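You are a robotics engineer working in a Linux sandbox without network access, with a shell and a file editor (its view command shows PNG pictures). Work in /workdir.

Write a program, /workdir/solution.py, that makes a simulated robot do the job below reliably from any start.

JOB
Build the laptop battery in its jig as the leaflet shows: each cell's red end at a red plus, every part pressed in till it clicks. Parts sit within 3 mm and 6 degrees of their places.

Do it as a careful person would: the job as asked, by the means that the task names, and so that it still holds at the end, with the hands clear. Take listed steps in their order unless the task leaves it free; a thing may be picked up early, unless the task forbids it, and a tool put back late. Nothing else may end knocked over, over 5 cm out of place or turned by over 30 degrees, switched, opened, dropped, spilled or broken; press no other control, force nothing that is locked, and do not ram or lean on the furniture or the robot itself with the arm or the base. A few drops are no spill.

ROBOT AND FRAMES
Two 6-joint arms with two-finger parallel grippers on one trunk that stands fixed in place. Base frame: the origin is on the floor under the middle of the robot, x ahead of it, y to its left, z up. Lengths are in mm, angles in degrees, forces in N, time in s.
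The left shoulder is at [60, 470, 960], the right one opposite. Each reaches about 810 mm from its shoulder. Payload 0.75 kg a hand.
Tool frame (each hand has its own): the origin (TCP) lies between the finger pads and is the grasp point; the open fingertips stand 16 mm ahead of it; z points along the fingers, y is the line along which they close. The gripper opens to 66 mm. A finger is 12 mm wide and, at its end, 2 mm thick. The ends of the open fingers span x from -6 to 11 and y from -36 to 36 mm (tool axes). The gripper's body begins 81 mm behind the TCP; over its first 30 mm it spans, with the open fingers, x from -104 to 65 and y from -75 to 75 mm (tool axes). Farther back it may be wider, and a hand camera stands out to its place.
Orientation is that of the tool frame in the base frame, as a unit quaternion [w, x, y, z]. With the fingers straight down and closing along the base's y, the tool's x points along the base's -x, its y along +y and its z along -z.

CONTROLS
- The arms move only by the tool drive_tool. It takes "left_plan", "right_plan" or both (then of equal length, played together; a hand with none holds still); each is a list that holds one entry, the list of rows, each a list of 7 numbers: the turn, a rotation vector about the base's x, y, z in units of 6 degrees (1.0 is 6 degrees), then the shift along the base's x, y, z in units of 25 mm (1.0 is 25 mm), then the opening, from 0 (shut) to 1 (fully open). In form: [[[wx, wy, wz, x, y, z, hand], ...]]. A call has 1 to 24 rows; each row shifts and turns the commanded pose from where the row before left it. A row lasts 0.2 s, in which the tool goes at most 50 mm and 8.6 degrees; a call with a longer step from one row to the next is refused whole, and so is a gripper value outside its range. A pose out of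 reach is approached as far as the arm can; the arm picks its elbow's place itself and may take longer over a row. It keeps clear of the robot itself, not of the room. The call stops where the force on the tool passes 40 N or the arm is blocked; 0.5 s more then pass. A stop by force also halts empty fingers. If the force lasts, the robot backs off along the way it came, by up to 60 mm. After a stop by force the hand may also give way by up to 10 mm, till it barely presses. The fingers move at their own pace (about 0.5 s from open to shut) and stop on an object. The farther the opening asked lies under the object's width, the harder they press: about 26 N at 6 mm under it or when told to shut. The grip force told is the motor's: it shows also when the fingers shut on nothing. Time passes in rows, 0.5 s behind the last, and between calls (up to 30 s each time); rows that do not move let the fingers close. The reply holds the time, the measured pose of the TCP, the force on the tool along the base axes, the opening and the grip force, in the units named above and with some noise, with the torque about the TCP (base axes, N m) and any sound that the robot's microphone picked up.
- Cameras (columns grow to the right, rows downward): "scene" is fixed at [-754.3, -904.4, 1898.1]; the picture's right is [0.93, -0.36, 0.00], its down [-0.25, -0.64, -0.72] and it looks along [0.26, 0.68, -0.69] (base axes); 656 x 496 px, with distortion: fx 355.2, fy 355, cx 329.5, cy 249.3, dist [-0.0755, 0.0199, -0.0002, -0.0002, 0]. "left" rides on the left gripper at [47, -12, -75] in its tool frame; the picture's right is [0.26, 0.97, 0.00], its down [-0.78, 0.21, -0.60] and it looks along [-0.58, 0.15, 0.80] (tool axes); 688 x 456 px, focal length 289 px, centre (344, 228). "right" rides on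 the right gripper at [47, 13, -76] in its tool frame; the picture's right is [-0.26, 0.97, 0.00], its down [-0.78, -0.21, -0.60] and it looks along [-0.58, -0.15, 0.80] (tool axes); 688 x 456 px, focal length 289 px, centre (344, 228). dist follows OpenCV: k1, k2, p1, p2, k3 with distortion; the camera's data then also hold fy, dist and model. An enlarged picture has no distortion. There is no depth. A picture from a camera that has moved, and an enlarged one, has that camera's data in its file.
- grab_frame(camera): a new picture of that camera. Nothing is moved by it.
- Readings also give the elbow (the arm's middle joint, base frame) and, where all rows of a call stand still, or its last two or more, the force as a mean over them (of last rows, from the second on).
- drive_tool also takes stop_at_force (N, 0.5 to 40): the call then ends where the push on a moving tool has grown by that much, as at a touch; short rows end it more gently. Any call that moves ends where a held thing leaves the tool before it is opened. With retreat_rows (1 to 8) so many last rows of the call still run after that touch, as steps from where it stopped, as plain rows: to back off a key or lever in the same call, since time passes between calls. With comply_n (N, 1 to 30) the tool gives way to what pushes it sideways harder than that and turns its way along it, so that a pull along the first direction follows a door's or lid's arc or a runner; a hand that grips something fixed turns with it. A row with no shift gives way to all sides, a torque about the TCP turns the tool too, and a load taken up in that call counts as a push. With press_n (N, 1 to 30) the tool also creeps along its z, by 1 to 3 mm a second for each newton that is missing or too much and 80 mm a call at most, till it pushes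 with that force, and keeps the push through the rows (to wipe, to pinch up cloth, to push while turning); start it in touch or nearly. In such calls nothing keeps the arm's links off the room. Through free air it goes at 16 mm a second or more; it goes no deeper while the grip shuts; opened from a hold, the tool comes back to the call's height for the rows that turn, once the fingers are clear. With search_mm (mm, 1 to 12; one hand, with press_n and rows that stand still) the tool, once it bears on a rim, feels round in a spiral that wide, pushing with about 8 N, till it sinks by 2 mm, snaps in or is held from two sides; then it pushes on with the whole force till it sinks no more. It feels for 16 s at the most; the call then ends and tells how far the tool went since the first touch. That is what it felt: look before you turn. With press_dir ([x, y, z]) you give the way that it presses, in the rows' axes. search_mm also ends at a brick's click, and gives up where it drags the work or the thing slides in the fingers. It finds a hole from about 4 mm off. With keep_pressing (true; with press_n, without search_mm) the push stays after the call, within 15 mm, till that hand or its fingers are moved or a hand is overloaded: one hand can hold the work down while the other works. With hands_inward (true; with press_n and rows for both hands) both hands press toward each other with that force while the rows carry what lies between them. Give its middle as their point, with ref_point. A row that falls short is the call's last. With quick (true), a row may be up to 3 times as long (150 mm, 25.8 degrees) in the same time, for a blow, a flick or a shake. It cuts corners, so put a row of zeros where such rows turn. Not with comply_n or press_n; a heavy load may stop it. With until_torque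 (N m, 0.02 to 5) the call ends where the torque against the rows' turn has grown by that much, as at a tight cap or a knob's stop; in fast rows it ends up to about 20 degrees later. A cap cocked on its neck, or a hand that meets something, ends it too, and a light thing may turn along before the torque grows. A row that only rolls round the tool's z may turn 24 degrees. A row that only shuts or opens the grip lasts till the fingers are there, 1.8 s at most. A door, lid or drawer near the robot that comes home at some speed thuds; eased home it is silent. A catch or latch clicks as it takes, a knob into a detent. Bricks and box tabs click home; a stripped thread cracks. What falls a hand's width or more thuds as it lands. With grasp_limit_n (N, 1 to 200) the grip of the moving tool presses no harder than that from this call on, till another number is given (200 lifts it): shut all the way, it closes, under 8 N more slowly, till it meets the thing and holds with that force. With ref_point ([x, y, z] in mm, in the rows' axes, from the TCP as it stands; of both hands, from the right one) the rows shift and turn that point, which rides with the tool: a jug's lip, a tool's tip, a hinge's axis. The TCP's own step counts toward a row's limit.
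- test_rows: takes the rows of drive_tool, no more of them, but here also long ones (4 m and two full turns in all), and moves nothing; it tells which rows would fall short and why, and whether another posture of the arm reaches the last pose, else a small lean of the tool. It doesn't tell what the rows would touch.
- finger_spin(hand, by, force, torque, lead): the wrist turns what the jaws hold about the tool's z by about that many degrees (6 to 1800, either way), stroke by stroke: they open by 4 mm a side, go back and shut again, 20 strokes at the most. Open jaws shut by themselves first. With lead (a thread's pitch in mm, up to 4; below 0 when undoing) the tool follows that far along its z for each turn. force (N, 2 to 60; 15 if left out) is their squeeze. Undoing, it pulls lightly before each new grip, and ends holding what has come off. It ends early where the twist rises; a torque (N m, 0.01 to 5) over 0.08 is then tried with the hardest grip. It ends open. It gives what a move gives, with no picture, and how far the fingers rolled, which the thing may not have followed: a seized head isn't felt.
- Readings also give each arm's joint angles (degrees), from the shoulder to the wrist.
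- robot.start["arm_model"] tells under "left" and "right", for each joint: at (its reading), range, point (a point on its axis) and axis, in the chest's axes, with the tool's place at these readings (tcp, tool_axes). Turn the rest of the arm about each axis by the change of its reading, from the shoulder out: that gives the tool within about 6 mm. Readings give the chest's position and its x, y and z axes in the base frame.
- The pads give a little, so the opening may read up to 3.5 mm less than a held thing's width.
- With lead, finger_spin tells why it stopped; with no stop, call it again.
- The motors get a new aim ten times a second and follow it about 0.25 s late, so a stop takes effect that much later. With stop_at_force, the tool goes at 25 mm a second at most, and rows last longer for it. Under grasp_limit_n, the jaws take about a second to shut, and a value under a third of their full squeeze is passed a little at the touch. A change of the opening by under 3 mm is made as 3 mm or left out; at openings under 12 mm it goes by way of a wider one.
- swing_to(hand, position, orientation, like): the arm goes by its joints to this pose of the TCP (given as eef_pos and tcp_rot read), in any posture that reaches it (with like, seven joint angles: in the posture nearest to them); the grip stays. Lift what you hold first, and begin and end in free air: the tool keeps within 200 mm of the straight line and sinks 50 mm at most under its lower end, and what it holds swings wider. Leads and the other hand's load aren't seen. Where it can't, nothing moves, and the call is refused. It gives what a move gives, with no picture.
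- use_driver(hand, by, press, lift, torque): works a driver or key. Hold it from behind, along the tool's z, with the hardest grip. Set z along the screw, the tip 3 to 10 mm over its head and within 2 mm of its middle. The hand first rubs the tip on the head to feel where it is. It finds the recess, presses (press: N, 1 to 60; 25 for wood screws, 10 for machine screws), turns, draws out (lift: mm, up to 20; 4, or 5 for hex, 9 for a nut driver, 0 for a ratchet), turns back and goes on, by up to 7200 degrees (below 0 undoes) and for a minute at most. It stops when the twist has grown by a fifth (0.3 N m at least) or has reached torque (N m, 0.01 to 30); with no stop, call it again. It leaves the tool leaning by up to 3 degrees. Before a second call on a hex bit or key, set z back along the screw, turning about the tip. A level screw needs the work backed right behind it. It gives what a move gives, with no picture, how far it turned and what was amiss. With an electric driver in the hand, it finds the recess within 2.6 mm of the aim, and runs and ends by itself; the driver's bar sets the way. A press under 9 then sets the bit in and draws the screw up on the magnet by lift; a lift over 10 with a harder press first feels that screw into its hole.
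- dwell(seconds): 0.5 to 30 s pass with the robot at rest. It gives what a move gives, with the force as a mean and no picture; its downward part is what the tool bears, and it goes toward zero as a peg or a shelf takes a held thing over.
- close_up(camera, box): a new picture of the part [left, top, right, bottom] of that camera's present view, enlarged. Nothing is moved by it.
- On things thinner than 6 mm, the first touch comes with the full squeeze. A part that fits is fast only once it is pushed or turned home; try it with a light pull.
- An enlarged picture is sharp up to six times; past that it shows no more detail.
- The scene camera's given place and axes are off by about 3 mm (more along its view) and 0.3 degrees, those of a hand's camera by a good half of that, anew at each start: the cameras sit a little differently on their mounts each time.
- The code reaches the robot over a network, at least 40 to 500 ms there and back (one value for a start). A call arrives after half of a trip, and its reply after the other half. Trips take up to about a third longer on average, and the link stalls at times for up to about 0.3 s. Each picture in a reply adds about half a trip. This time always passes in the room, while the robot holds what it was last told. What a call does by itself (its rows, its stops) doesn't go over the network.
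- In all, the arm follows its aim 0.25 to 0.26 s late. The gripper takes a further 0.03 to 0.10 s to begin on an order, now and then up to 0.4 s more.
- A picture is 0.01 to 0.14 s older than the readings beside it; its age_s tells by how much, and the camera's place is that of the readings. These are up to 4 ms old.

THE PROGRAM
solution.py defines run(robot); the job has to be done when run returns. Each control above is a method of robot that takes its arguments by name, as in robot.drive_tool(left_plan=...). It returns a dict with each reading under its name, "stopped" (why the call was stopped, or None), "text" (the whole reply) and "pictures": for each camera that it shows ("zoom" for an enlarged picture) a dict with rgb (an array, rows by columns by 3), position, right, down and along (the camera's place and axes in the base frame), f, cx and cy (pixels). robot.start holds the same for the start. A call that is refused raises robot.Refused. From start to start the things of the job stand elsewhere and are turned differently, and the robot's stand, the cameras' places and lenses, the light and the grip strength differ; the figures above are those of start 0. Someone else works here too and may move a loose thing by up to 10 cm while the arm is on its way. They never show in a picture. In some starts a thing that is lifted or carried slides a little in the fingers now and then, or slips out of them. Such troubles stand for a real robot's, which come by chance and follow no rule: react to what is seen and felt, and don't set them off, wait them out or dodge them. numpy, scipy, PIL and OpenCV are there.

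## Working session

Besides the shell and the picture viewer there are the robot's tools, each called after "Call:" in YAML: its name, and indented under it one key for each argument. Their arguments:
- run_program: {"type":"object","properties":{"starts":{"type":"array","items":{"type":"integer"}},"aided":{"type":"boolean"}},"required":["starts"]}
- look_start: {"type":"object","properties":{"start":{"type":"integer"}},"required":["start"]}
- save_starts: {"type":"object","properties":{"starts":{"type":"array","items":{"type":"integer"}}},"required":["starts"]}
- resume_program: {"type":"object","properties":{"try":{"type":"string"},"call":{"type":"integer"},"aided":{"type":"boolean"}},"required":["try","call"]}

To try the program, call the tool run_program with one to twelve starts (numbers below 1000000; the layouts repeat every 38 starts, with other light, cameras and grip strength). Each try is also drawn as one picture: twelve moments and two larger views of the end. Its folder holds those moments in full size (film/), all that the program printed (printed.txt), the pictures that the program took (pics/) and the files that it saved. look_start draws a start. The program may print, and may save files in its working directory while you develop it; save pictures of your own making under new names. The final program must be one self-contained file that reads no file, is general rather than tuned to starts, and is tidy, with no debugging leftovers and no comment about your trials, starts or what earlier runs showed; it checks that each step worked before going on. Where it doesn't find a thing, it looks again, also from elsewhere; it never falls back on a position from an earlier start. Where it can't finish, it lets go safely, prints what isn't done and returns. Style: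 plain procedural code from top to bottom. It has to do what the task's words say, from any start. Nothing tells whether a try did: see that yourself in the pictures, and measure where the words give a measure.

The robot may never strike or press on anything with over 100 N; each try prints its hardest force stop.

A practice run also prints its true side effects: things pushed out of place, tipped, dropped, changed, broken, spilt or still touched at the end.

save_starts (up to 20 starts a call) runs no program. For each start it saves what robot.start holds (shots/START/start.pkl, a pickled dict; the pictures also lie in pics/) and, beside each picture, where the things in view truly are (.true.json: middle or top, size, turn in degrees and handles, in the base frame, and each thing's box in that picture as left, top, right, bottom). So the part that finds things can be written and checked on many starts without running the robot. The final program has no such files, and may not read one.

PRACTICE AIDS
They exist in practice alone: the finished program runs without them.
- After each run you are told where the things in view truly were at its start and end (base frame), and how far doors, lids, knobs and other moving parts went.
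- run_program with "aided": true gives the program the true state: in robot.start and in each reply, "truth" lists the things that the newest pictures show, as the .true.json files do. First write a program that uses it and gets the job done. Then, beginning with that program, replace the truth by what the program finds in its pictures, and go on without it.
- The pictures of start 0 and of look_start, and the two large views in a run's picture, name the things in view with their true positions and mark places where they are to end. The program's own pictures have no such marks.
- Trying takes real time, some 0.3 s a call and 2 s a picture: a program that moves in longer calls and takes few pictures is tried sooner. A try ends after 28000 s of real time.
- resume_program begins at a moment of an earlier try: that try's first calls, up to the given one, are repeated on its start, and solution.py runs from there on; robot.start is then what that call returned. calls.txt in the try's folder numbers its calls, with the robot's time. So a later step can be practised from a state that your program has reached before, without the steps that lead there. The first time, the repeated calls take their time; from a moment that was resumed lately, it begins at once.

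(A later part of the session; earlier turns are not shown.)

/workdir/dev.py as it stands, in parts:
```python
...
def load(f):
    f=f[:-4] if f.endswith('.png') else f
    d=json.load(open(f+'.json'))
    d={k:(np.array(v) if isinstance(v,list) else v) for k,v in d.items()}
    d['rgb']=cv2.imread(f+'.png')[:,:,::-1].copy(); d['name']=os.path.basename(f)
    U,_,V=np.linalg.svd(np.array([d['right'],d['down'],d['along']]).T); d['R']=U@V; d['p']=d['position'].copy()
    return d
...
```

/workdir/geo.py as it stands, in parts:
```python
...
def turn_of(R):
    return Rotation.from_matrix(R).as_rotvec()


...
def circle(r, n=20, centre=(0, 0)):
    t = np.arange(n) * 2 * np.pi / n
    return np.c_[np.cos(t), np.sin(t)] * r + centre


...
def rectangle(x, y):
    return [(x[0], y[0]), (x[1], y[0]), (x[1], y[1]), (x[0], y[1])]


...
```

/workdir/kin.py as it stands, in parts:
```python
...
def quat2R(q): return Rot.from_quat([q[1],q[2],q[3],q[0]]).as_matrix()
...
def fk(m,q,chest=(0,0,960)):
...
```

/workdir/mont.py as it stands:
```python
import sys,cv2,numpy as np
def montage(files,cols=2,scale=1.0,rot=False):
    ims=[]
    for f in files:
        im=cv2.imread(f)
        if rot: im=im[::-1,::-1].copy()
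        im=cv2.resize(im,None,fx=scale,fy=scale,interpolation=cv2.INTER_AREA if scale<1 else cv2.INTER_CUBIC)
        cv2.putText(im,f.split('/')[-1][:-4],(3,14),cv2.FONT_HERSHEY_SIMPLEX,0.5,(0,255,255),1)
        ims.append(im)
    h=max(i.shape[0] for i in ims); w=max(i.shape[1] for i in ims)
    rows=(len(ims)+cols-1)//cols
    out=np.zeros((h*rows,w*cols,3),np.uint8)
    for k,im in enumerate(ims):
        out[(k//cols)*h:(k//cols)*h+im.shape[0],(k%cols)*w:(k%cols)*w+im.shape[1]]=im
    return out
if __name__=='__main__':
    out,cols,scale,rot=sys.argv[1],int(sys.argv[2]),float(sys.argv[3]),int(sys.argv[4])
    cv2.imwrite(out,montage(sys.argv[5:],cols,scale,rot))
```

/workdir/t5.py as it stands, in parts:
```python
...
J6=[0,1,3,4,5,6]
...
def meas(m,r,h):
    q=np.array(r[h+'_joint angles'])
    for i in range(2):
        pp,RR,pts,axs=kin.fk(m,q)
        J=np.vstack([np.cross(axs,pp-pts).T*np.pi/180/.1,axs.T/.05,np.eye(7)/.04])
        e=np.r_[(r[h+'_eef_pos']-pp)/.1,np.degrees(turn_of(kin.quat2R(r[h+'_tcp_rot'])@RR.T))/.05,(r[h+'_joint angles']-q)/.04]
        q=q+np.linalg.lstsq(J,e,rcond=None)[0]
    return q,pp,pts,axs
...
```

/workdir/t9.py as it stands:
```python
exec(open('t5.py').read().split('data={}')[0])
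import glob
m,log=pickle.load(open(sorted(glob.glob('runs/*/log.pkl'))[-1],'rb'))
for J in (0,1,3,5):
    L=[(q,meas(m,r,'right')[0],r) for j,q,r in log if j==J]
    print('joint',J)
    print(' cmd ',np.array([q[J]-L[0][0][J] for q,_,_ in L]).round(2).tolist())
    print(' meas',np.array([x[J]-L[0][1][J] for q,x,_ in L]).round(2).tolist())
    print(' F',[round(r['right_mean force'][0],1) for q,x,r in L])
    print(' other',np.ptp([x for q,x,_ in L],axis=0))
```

```bash
cd /workdir && python t9.py; cat runs/009_start7/calls.txt | head -12; ls runs/009_start7; python -c "
import pickle
m,log=pickle.load(open('runs/009_start7/log.pkl','rb'))
print(m)
for j,q,r in log[:3]: print(r)
"
```

```text
joint 0
 cmd  [0.0, 0.02, 0.04, 0.06, 0.08, 0.1, 0.12, 0.14, 0.16, 0.18, 0.2, 0.22, 0.24, 0.2, 0.16, 0.12, 0.08, 0.04, 0.0, -0.04, -0.08, -0.12, -0.16, -0.2, -0.24, -0.28, -0.32, -0.36, -0.4, -0.44, -0.48, -0.52, -0.56, -0.6, -0.64, -0.68, -0.72, -0.76, -0.8, -0.84, -0.88, -0.92, -0.96, -1.0, -1.04, -0.88, -0.72, -0.56, -0.4, -0.24, -0.08, 0.08, 0.24, -0.76]
 meas [0.0, 0.0, 0.0, 0.0, 0.0, -0.04, -0.04, -0.04, -0.04, -0.04, -0.04, -0.04, -0.04, -0.04, -0.04, -0.04, -0.03, -0.03, -0.03, -0.03, -0.02, -0.02, -0.02, -0.02, -0.03, -0.03, -0.04, -0.02, -0.02, -0.02, -0.02, -0.02, -0.19, -0.19, -0.19, -0.18, -0.18, -0.3, -0.3, -0.39, -0.45, -0.53, -0.65, -0.65, -0.65, -0.65, -0.67, -0.67, -0.67, -0.57, -0.38, -0.14, -0.1, -0.46]
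 F [0.4, -0.7, -0.9, -0.7, -0.7, 0.3, -2.5, -0.2, -0.3, -0.4, -0.2, -0.4, -0.8, -0.4, -1.8, -2.2, -2.3, -2.3, -0.7, -0.2, -0.1, -4.0, -3.6, -3.9, -1.7, -1.0, -2.1, -4.8, -6.0, -5.8, -5.8, -6.0, -2.9, -5.8, -6.0, -6.5, -7.2, -6.1, -6.3, -8.1, -8.3, -4.6, -7.5, -8.0, -8.2, -5.2, -0.5, -4.7, -4.6, -5.3, -6.7, -4.3, -2.0, -5.3]
 other [0.67  0.428 0.    0.445 0.294 0.522 0.432]
joint 1
 cmd  [0.0, 0.05, 0.1, 0.15, 0.2, 0.25, 0.3, 0.35, 0.4, 0.45, 0.5, 0.55, 0.6, 0.5, 0.4, 0.3, 0.2, 0.1, -0.0, -0.1, -0.2, -0.3, -0.4, -0.5, -0.6, -0.7, -0.8, -0.9, -1.0, -1.1, -1.2, -1.3, -1.4, -1.5, -1.6, -1.7, -1.8, -1.9, -2.0, -2.1, -2.2, -2.3, -2.4, -2.5, -2.6, -2.2, -1.8, -1.4, -1.0, -0.6, -0.2, 0.2, 0.6, -1.4]
 meas [0.0, 0.12, 0.33, 0.33, 0.33, 0.33, 0.34, 0.34, 0.34, 0.82, 0.82, 0.95, 0.95, 0.95, 0.95, 0.96, 0.95, 0.94, 0.95, 0.95, 0.96, 0.97, 0.97, 0.95, 0.94, 0.94, 0.94, 0.91, 0.91, 0.9, 0.9, 0.84, 0.78, 0.68, 0.65, 0.39, 0.39, 0.18, -0.02, -0.02, -0.12, -0.12, -0.25, -0.25, -0.31, -0.29, -0.29, -0.27, -0.26, -0.25, 0.15, 0.39, 1.02, 0.77]
 F [-2.5, -1.9, -5.0, -3.4, -3.2, -2.9, -1.9, -1.8, -1.3, -6.7, -8.2, -8.2, -8.1, -7.8, -6.7, -7.1, -7.2, -0.3, -0.7, -3.6, 2.1, 0.5, 1.9, -1.1, 2.5, 2.5, 3.6, 2.8, 3.3, 0.5, -0.3, 3.8, 0.0, 1.8, 1.2, 3.0, 2.6, -0.6, 2.2, 4.5, 4.0, 4.4, 2.2, 1.7, -0.1, 6.0, 1.9, 5.0, 0.8, -2.0, -1.9, 0.2, -4.0, 1.1]
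 other [0.051 1.326 0.    0.985 0.422 1.172 0.232]
joint 3
 cmd  [0.0, 0.03, 0.07, 0.1, 0.14, 0.17, 0.21, 0.24, 0.28, 0.31, 0.35, 0.38, 0.42, 0.35, 0.28, 0.21, 0.14, 0.07, 0.0, -0.07, -0.14, -0.21, -0.28, -0.35, -0.42, -0.49, -0.56, -0.63, -0.7, -0.77, -0.84, -0.91, -0.98, -1.05, -1.12, -1.19, -1.26, -1.33, -1.4, -1.47, -1.54, -1.61, -1.68, -1.75, -1.82, -1.54, -1.26, -0.98, -0.7, -0.42, -0.14, 0.14, 0.42, -1.08]
 meas [0.0, 0.31, 0.21, 0.21, 0.21, 0.2, 0.2, 0.2, 0.41, 0.41, 0.38, 0.38, 0.38, 0.37, 0.37, 0.36, 0.38, 0.36, 0.28, 0.28, 0.28, 0.22, 0.19, 0.08, -0.39, -0.4, -0.41, -0.36, -0.64, -0.64, -0.71, -0.93, -0.93, -0.92, -1.02, -1.02, -1.0, -1.2, -1.22, -1.23, -1.25, -1.5, -1.93, -1.95, -2.05, -2.08, -1.55, -1.55, -0.93, -0.93, -0.72, -0.3, -0.32, -0.94]
 F [8.3, 8.3, 0.3, 6.2, 6.3, 7.1, 6.3, 6.6, 8.5, 8.4, -0.4, -3.8, -3.6, -1.6, -1.6, 5.5, 4.1, 1.2, -1.6, -2.5, -2.7, 1.2, -2.1, -2.8, -3.4, 5.2, 0.8, -1.4, -3.6, -3.7, -3.7, 1.1, 3.7, -0.5, -1.4, -2.4, -1.5, -1.5, 1.3, -2.2, -3.0, -3.5, -4.5, 0.3, -3.8, 5.0, 4.3, 1.2, 4.7, 5.2, 5.2, 6.1, 3.6, -0.9]
 other [0.048 0.131 0.    2.489 0.176 0.985 0.112]
joint 5
 cmd  [0.0, 0.02, 0.04, 0.06, 0.08, 0.1, 0.12, 0.14, 0.16, 0.18, 0.2, 0.22, 0.24, 0.2, 0.16, 0.12, 0.08, 0.04, -0.0, -0.04, -0.08, -0.12, -0.16, -0.2, -0.24, -0.28, -0.32, -0.36, -0.4, -0.44, -0.48, -0.52, -0.56, -0.6, -0.64, -0.68, -0.72, -0.76, -0.8, -0.84, -0.88, -0.92, -0.96, -1.0, -1.04, -0.88, -0.72, -0.56, -0.4, -0.24, -0.08, 0.08, 0.24, -0.76]
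 meas [0.0, 0.0, 0.0, 0.0, -0.16, -0.16, -0.16, -0.16, -0.16, -0.16, -0.16, -0.16, -0.16, -0.16, -0.09, -0.09, -0.09, -0.09, -0.09, 0.0, 0.0, 0.07, -0.24, -0.38, -0.38, -0.52, -0.52, -0.52, -0.52, -0.52, -0.44, -0.36, -0.36, -0.76, -0.85, -0.85, -1.04, -1.04, -1.16, -1.17, -1.17, -1.17, -1.17, -1.17, -1.17, -1.17, -1.17, -1.26, -1.08, -1.06, -0.75, -0.73, -0.46, -0.92]
 F [-3.3, -1.1, -1.1, -1.2, 2.1, 1.5, 1.6, 1.7, 1.7, 1.3, 1.6, 1.6, 1.8, 1.6, 0.6, 1.4, -0.2, 1.5, 2.1, -2.3, -2.5, -4.1, 0.6, 4.4, 4.7, 4.9, 4.1, 2.1, 1.9, 1.8, -1.6, -1.5, -0.6, 2.9, 3.2, 2.4, 5.4, 3.8, 3.8, 1.9, 2.0, 2.2, 1.8, 1.9, 2.0, 2.1, 1.7, 7.0, 5.4, 7.4, 5.7, 6.9, 2.8, 0.2]
 other [0.057 0.06  0.    0.443 0.256 1.328 0.111]
1 1.6 s swing_to
2 3.0 s drive_tool
3 4.4 s drive_tool
4 5.9 s drive_tool
5 7.3 s drive_tool
6 8.8 s drive_tool
7 10.3 s drive_tool
8 11.8 s drive_tool
9 13.2 s drive_tool
10 14.7 s drive_tool
11 16.1 s drive_tool
12 17.6 s drive_tool
calls.txt
film
film.png
log.pkl
pics
printed.txt
solution.py
{'at': [62.19, 26.93, 0.0, 54.78, 0.05, 99.66, 61.77], 'range': [[-175.0, 175.0], [-104.0, 70.0], [0.0, 0.0], [2.0, 178.0], [-175.0, 175.0], [-105.0, 126.0], [-175.0, 175.0]], 'point': [[60.0, -470.0, -48.0], [60.0, -470.0, 0.0], [60.0, -470.0, 0.0], [148.1, -302.9, 240.5], [240.5, -127.8, 269.4], [286.6, -40.3, 283.8], [285.4, -42.4, 179.1]], 'axis': [[0.0, 0.0, 1.0], [-0.8845, 0.4665, 0.0], [0.0, 0.0, 0.0], [-0.8845, 0.4665, 0.0], [0.4616, 0.8753, 0.1443], [-0.8846, 0.4664, 0.0009], [-0.0119, -0.0206, -0.9997]], 'slides': [False, False, False, False, False, False, False], 'tcp': [284.3, -44.4, 84.1], 'tool_axes': [[-0.9999, -0.0066, 0.0112], [-0.0068, 0.9998, -0.0205], [-0.0111, -0.0206, -0.9997]]}
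{'stopped': None, 'time_s': 3.0, 'left_eef_pos': [377.3, 288.5, 1084.5], 'left_tcp_rot': [-0.01, 0.001, 1.0, 0.006], 'left_contact_force': [-3.9, 2.4, -2.1], 'left_mean force': [-3.14, 1.83, -2.1], 'left_moment': [-0.09, -0.08, -0.02], 'left_width': 65.9, 'left_grip_force': 0.1, 'left_joint angles': [29.8, 2.3, 0.0, 82.6, 0.0, 96.5, 29.6], 'left_elbow': [122.0, 434.0, 1257.0], 'right_eef_pos': [413.0, -96.5, 824.8], 'right_tcp_rot': [-0.004, -0.006, 1.0, -0.006], 'right_contact_force': [-0.3, -0.5, 2.3], 'right_mean force': [0.36, -0.43, 2.27], 'right_moment': [0.14, 0.03, 0.07], 'right_width': 65.9, 'right_grip_force': 0.1, 'right_joint angles': [46.7, 41.3, 0.0, 72.7, -0.1, 66.9, 45.9], 'right_elbow': [227.1, -294.2, 1146.0], "right joints allow a turn about the tool's z of": [130.0, -220.0], 'chest position': [-0.1, -0.0, 960.1], 'chest axes': [[1.0, 0.0, 0.0], [0.0, 1.0, 0.0], [0.0, 0.0, 1.0]]}
{'stopped': None, 'time_s': 4.4, 'left_eef_pos': [377.3, 288.5, 1084.5], 'left_tcp_rot': [-0.01, 0.001, 1.0, 0.006], 'left_contact_force': [-2.8, 1.9, -2.4], 'left_mean force': [-3.63, 2.11, -2.58], 'left_moment': [-0.11, -0.05, -0.01], 'left_width': 65.9, 'left_grip_force': 0.1, 'left_joint angles': [29.8, 2.3, 0.0, 82.6, 0.0, 96.5, 29.6], 'left_elbow': [122.0, 434.0, 1257.0], 'right_eef_pos': [412.9, -96.6, 824.8], 'right_tcp_rot': [-0.004, -0.006, 1.0, -0.006], 'right_contact_force': [-0.2, -2.0, 2.6], 'right_mean force': [-0.67, -1.31, 2.24], 'right_moment': [0.11, -0.03, 0.04], 'right_width': 65.9, 'right_grip_force': 0.1, 'right_joint angles': [46.7, 41.3, 0.0, 72.7, -0.1, 66.9, 45.9], 'right_elbow': [227.1, -294.2, 1146.0], "right joints allow a turn about the tool's z of": [130.0, -220.0], 'chest position': [-0.1, -0.0, 960.1], 'chest axes': [[1.0, 0.0, 0.0], [0.0, 1.0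, 0.0], [0.0, 0.0, 1.0]]}
{'stopped': None, 'time_s': 5.9, 'left_eef_pos': [377.3, 288.5, 1084.5], 'left_tcp_rot': [-0.01, 0.001, 1.0, 0.006], 'left_contact_force': [-3.8, 2.2, -2.7], 'left_mean force': [-3.24, 2.06, -2.71], 'left_moment': [-0.11, -0.06, -0.03], 'left_width': 65.9, 'left_grip_force': 0.0, 'left_joint angles': [29.8, 2.3, 0.0, 82.6, 0.0, 96.5, 29.6], 'left_elbow': [122.0, 434.0, 1257.0], 'right_eef_pos': [412.9, -96.6, 824.8], 'right_tcp_rot': [-0.004, -0.006, 1.0, -0.006], 'right_contact_force': [-0.4, -1.9, 1.7], 'right_mean force': [-0.88, -1.6, 2.15], 'right_moment': [0.09, -0.02, 0.04], 'right_width': 65.9, 'right_grip_force': 0.1, 'right_joint angles': [46.7, 41.3, 0.0, 72.7, -0.1, 66.9, 45.9], 'right_elbow': [227.1, -294.2, 1146.0], "right joints allow a turn about the tool's z of": [130.0, -220.0], 'chest position': [-0.1, -0.0, 960.1], 'chest axes': [[1.0, 0.0, 0.0], [0.0, 1.0, 0.0], [0.0, 0.0, 1.0]]}
```

```bash
cd /workdir && python mont.py /tmp/m.png 3 0.9 1 runs/006_start7/pics/004_right.png runs/006_start7/pics/006_zoom.png runs/006_start7/pics/009_right.png runs/006_start7/pics/024_right.png runs/006_start7/pics/038_right.png runs/006_start7/pics/048_right.png runs/006_start7/pics/058_right.png runs/006_start7/pics/068_right.png runs/006_start7/pics/079_left.png; ls runs/006_start7/pics/*.png | wc -l;  ls runs/006_start7/pics/*.png | tail -22
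```

```text
43
runs/006_start7/pics/048_right.png
runs/006_start7/pics/049_zoom.png
runs/006_start7/pics/053_right.png
runs/006_start7/pics/054_zoom.png
runs/006_start7/pics/058_right.png
runs/006_start7/pics/059_zoom.png
runs/006_start7/pics/063_right.png
runs/006_start7/pics/064_zoom.png
runs/006_start7/pics/068_right.png
runs/006_start7/pics/069_zoom.png
runs/006_start7/pics/073_right.png
runs/006_start7/pics/074_zoom.png
runs/006_start7/pics/079_left.png
runs/006_start7/pics/080_zoom.png
runs/006_start7/pics/084_left.png
runs/006_start7/pics/085_zoom.png
runs/006_start7/pics/089_left.png
runs/006_start7/pics/090_zoom.png
runs/006_start7/pics/094_left.png
runs/006_start7/pics/095_zoom.png
runs/006_start7/pics/098_left.png
runs/006_start7/pics/099_zoom.png
```

View /tmp/m.png

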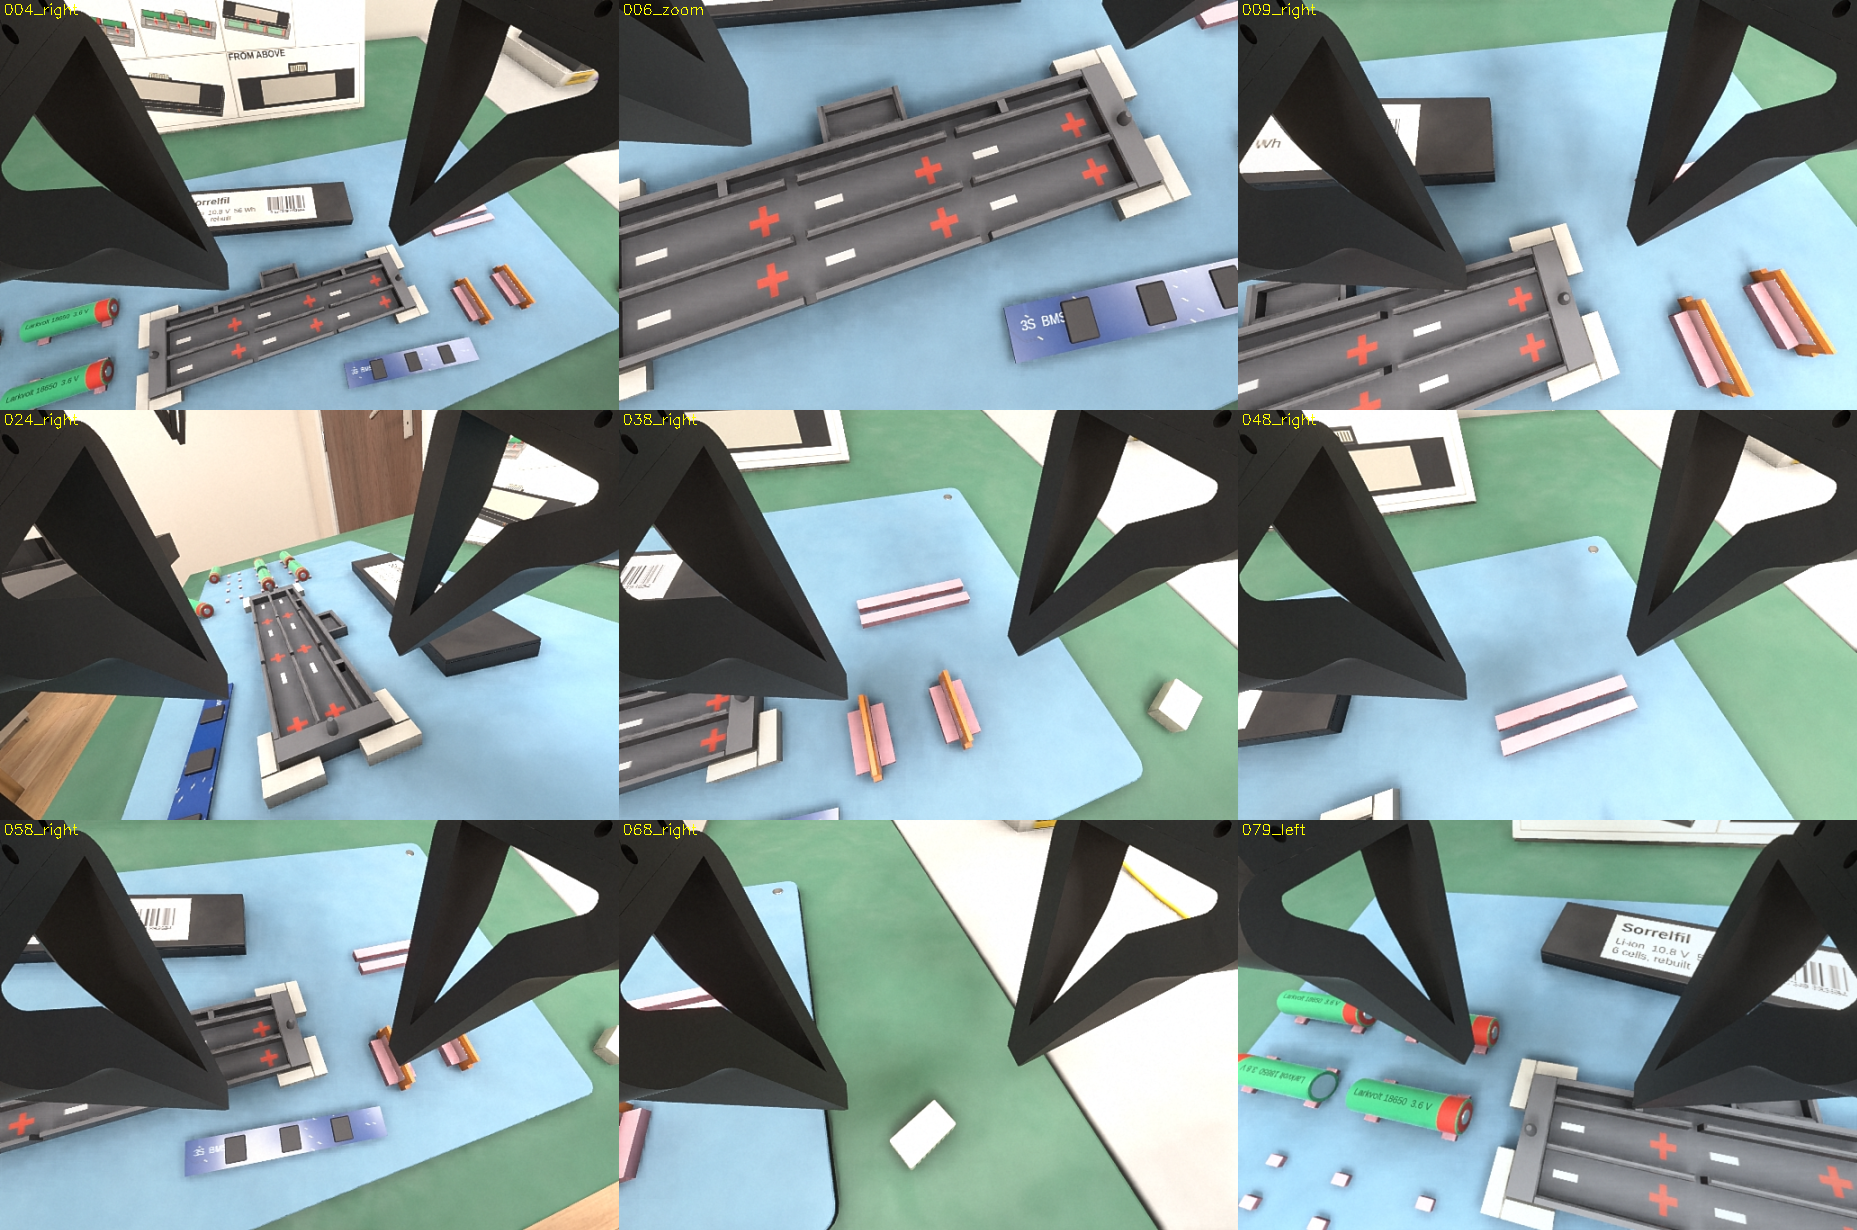

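```bash
cd /workdir && python t5.py 2>&1 | head -40
```

```text
008_start7 left settle rms [0.054 0.089 0.147 0.138 0.159 0.131] [0.001 0.001 0.002 0.001 0.001 0.   ]
  j 0 47 e~[1,g,s,s|g|] [0.105 0.    0.145 0.   ] rms 0.434 | e~[1,g,tau] [ 0.104  0.    -0.073] 0.502 g 0.0 0.0
  j 1 45 e~[1,g,s,s|g|] [ 2.184 -0.218  0.01   0.095] rms 0.368 | e~[1,g,tau] [ 1.726 -0.151  0.063] 0.666 g 6.5 2.05
  j 2 54 e~[1,g,s,s|g|] [ 1.242 -0.871 -0.394  0.267] rms 0.551 | e~[1,g,tau] [ 1.781 -1.012 -0.178] 0.558 g 3.21 0.44
  j 3 61 e~[1,g,s,s|g|] [ 0.258  0.267 -0.061  0.797] rms 0.62 | e~[1,g,tau] [ 0.238  0.228 -0.162] 0.604 g -0.06 0.22
  j 4 65 e~[1,g,s,s|g|] [ 0.356  0.504  0.215 -0.347] rms 0.922 | e~[1,g,tau] [0.31  0.63  0.074] 0.958 g -0.13 0.19
  j 5 61 e~[1,g,s,s|g|] [-0.042  0.351  0.255  0.145] rms 0.666 | e~[1,g,tau] [-0.037  3.255 -2.705] 0.641 g -0.0 0.0
008_start7 right settle rms [0.041 0.087 0.151 0.153 0.17  0.1  ] [0.001 0.004 0.004 0.001 0.005 0.001]
  j 0 55 e~[1,g,s,s|g|] [0.594 0.    0.156 0.   ] rms 0.346 | e~[1,g,tau] [ 0.564  0.    -0.305] 0.392 g 0.0 0.0
  j 1 57 e~[1,g,s,s|g|] [ 2.02  -0.202 -0.004  0.082] rms 0.551 | e~[1,g,tau] [ 1.89  -0.186 -0.298] 0.737 g 6.08 1.61
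  j 2 54 e~[1,g,s,s|g|] [ 2.164 -0.941  0.359  0.005] rms 0.68 | e~[1,g,tau] [ 2.547 -1.034 -0.134] 0.657 g 3.21 0.38
  j 3 64 e~[1,g,s,s|g|] [-1.184 -0.078  0.099  0.24 ] rms 0.992 | e~[1,g,tau] [-1.156 -0.305 -0.147] 0.97 g -0.03 0.23
  j 4 61 e~[1,g,s,s|g|] [-0.369  0.303  0.272 -0.567] rms 1.029 | e~[1,g,tau] [-0.383  0.179 -0.032] 1.046 g -0.09 0.22
  j 5 66 e~[1,g,s,s|g|] [ 1.214  5.235  0.146 -0.214] rms 1.271 | e~[1,g,tau] [ 1.182 51.191 -0.721] 1.257 g -0.0 0.0
008_start3 left settle rms [0.035 0.081 0.1   0.129 0.093 0.091] [0.002 0.004 0.007 0.003 0.005 0.001]
  j 0 44 e~[1,g,s,s|g|] [0.265 0.    0.235 0.   ] rms 0.425 | e~[1,g,tau] [ 0.236  0.    -0.232] 0.481 g 0.0 0.0
  j 1 44 e~[1,g,s,s|g|] [ 2.339 -0.208 -0.091  0.115] rms 0.397 | e~[1,g,tau] [ 1.936 -0.148  0.065] 0.709 g 6.5 2.05
  j 2 55 e~[1,g,s,s|g|] [ 2.155 -1.076 -0.547  0.323] rms 0.624 | e~[1,g,tau] [ 2.701 -1.221 -0.203] 0.605 g 3.23 0.43
  j 3 60 e~[1,g,s,s|g|] [-0.185 -0.171 -0.076  0.43 ] rms 0.696 | e~[1,g,tau] [-0.174  0.084 -0.507] 0.677 g -0.07 0.22
  j 4 66 e~[1,g,s,s|g|] [ 0.194  0.982  0.281 -0.578] rms 1.163 | e~[1,g,tau] [0.146 1.118 0.154] 1.219 g -0.13 0.19
  j 5 60 e~[1,g,s,s|g|] [0.186 1.253 0.105 0.734] rms 0.764 | e~[1,g,tau] [ 0.198 12.328 -2.061] 0.718 g -0.0 0.0
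008_start3 right settle rms [0.048 0.093 0.158 0.135 0.165 0.121] [0. 0. 0. 0. 0. 0.]
  j 0 53 e~[1,g,s,s|g|] [0.085 0.    0.192 0.   ] rms 0.358 | e~[1,g,tau] [ 0.073  0.    -0.267] 0.401 g 0.0 0.0
  j 1 55 e~[1,g,s,s|g|] [ 1.492 -0.191 -0.181  0.116] rms 0.422 | e~[1,g,tau] [ 1.52  -0.21   0.025] 0.67 g 6.1 1.61
  j 2 51 e~[1,g,s,s|g|] [ 0.909 -0.585  0.19   0.095] rms 0.335 | e~[1,g,tau] [ 1.323 -0.681 -0.168] 0.364 g 3.19 0.38
  j 3 64 e~[1,g,s,s|g|] [-0.457  1.394 -0.001  0.095] rms 0.654 | e~[1,g,tau] [-0.43   1.119 -0.458] 0.635 g -0.02 0.23
  j 4 61 e~[1,g,s,s|g|] [ 0.158 -0.415  0.173 -0.396] rms 0.531 | e~[1,g,tau] [ 0.161 -0.385  0.023] 0.541 g -0.09 0.21
  j 5 64 e~[1,g,s,s|g|] [ 0.276  0.933  0.019 -0.059] rms 0.876 | e~[1,g,tau] [ 0.267  8.79  -0.931] 0.851 g -0.0 0.0
```

```bash
cd /workdir && cat > t10.py <<'EOF'
exec(open('t5.py').read().split('data={}')[0])
import matplotlib; matplotlib.use('Agg'); import matplotlib.pyplot as plt
m,log=pickle.load(open('runs/009_start7/log.pkl','rb')); h='right'
Q=[];C=[];TAU=[];P=[]
for j,qc,r in log:
    q,pp,pts,axs=meas(m,r,h)
    tau=np.cross(axs,pp-pts)@np.array(r[h+'_mean force'])/1000+axs@np.array(r[h+'_moment'])
    a,A=kin.fk(m,qc)[:2]
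    P.append(np.r_[np.array(r[h+'_eef_pos'])-a,np.degrees(turn_of(kin.quat2R(r[h+'_tcp_rot'])@A.T))])
    Q.append(q);C.append(qc);TAU.append(tau)
Q,C,TAU,P=map(np.array,(Q,C,TAU,P))
f,ax=plt.subplots(6,3,figsize=(20,14))
for k,j in enumerate(J6):
    ax[k,0].plot(Q[:,j]-Q[0,j],'.-');ax[k,0].plot(C[:,j]-C[0,j]);ax[k,1].plot(TAU[:,j],'.-');ax[k,2].plot(P[:,k],'.-')
plt.tight_layout();plt.savefig('/tmp/m.png',dpi=80)
EOF
python t10.py
```

```text
Traceback (most recent call last):
  File "/workdir/t10.py", line 2, in <module>
    import matplotlib; matplotlib.use('Agg'); import matplotlib.pyplot as plt
    ^^^^^^^^^^^^^^^^^
ModuleNotFoundError: No module named 'matplotlib'
```

View /tmp/m.png

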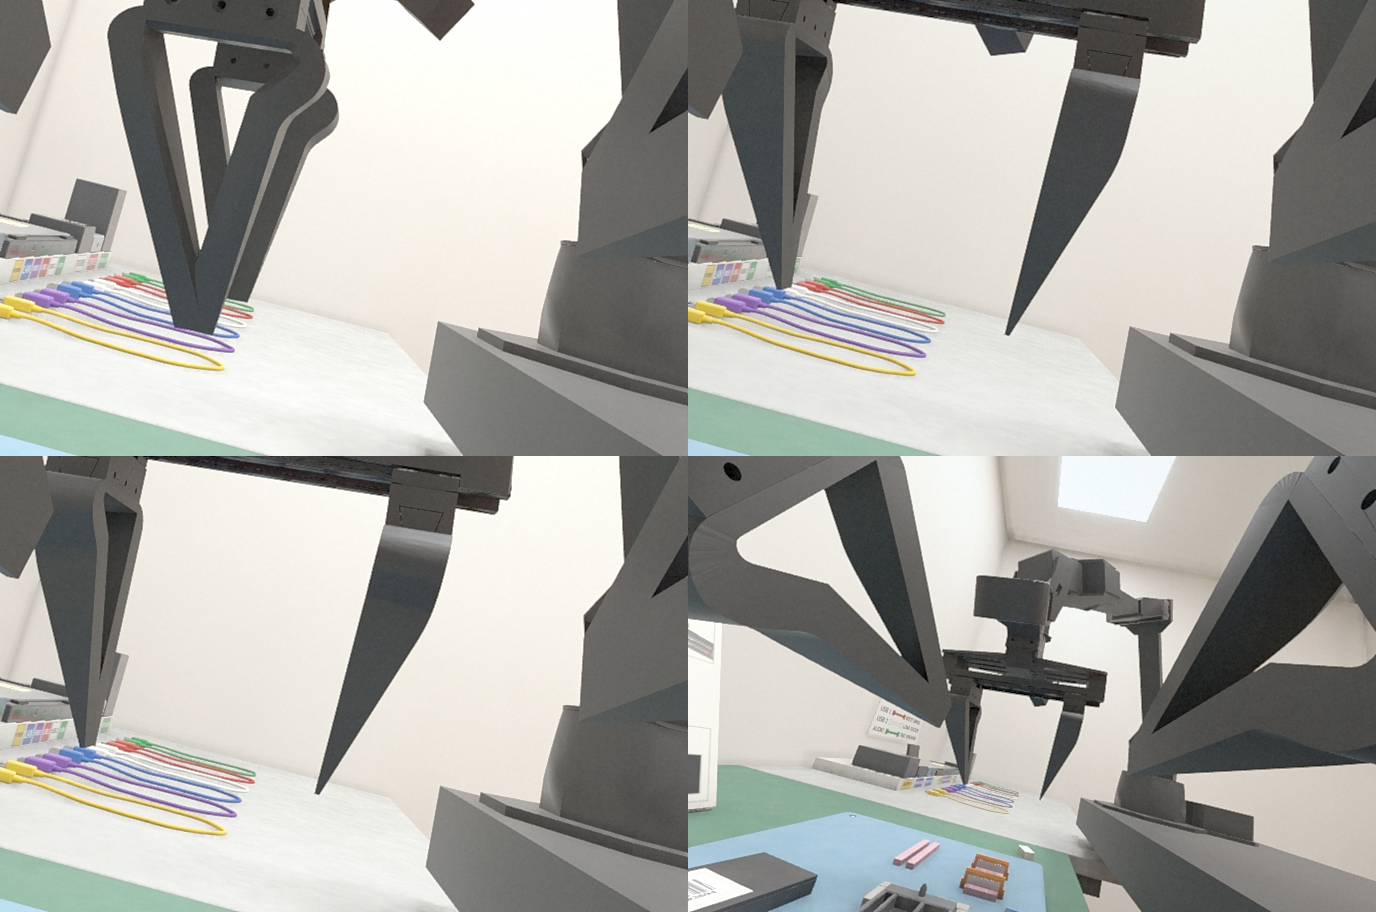

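```bash
cd /workdir && cat > plot.py <<'EOF'
import cv2,numpy as np
COL=[(200,0,0),(0,0,220),(0,150,0),(150,0,150),(0,150,200),(0,0,0)]
def panel(series,title='',w=560,h=170):
    im=np.full((h,w,3),255,np.uint8)
    S=[(np.arange(len(s)),np.asarray(s,float)) if np.ndim(s)==1 else (np.asarray(s[0],float),np.asarray(s[1],float)) for s in series]
    lo=min(np.nanmin(y) for x,y in S);hi=max(np.nanmax(y) for x,y in S)+1e-9;x0=min(x.min() for x,y in S);x1=max(x.max() for x,y in S)+1e-9
    if lo<0<hi: v=int(h-8-(0-lo)/(hi-lo)*(h-16));cv2.line(im,(40,v),(w,v),(200,200,200))
    for k,(x,y) in enumerate(S):
        P=np.c_[42+(x-x0)/(x1-x0)*(w-48),h-8-(y-lo)/(hi-lo)*(h-16)].astype(np.int32)
        cv2.polylines(im,[P],False,COL[k%6],1,cv2.LINE_AA)
        for p in P: cv2.circle(im,tuple(int(v) for v in p),1,COL[k%6],-1)
    for t,p in (('%.2f'%hi,(0,12)),('%.2f'%lo,(0,h-4)),(title,(60,12))): cv2.putText(im,t,p,0,.38,(0,0,0),1,cv2.LINE_AA)
    cv2.rectangle(im,(0,0),(w-1,h-1),(150,150,150)); return im
def grid(P,cols,f='/tmp/m.png'):
    while len(P)%cols: P=P+[P[0]*0+255]
    cv2.imwrite(f,np.vstack([np.hstack(P[i:i+cols]) for i in range(0,len(P),cols)]))
EOF
python - <<'EOF'
s=open('/workdir/t10.py').read().replace("import matplotlib; matplotlib.use('Agg'); import matplotlib.pyplot as plt","from plot import *")
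s=s.split('f,ax=')[0]+"""G=[]
for k,j in enumerate(J6): G+=[panel([Q[:,j]-Q[0,j],C[:,j]-C[0,j]],'q%d'%j),panel([TAU[:,j]],'tau'),panel([P[:,k]],'cart%d'%k)]
grid(G,3)
"""
open('/workdir/t10.py','w').write(s)
EOF
python t10.py
```

```text
(no output)
```

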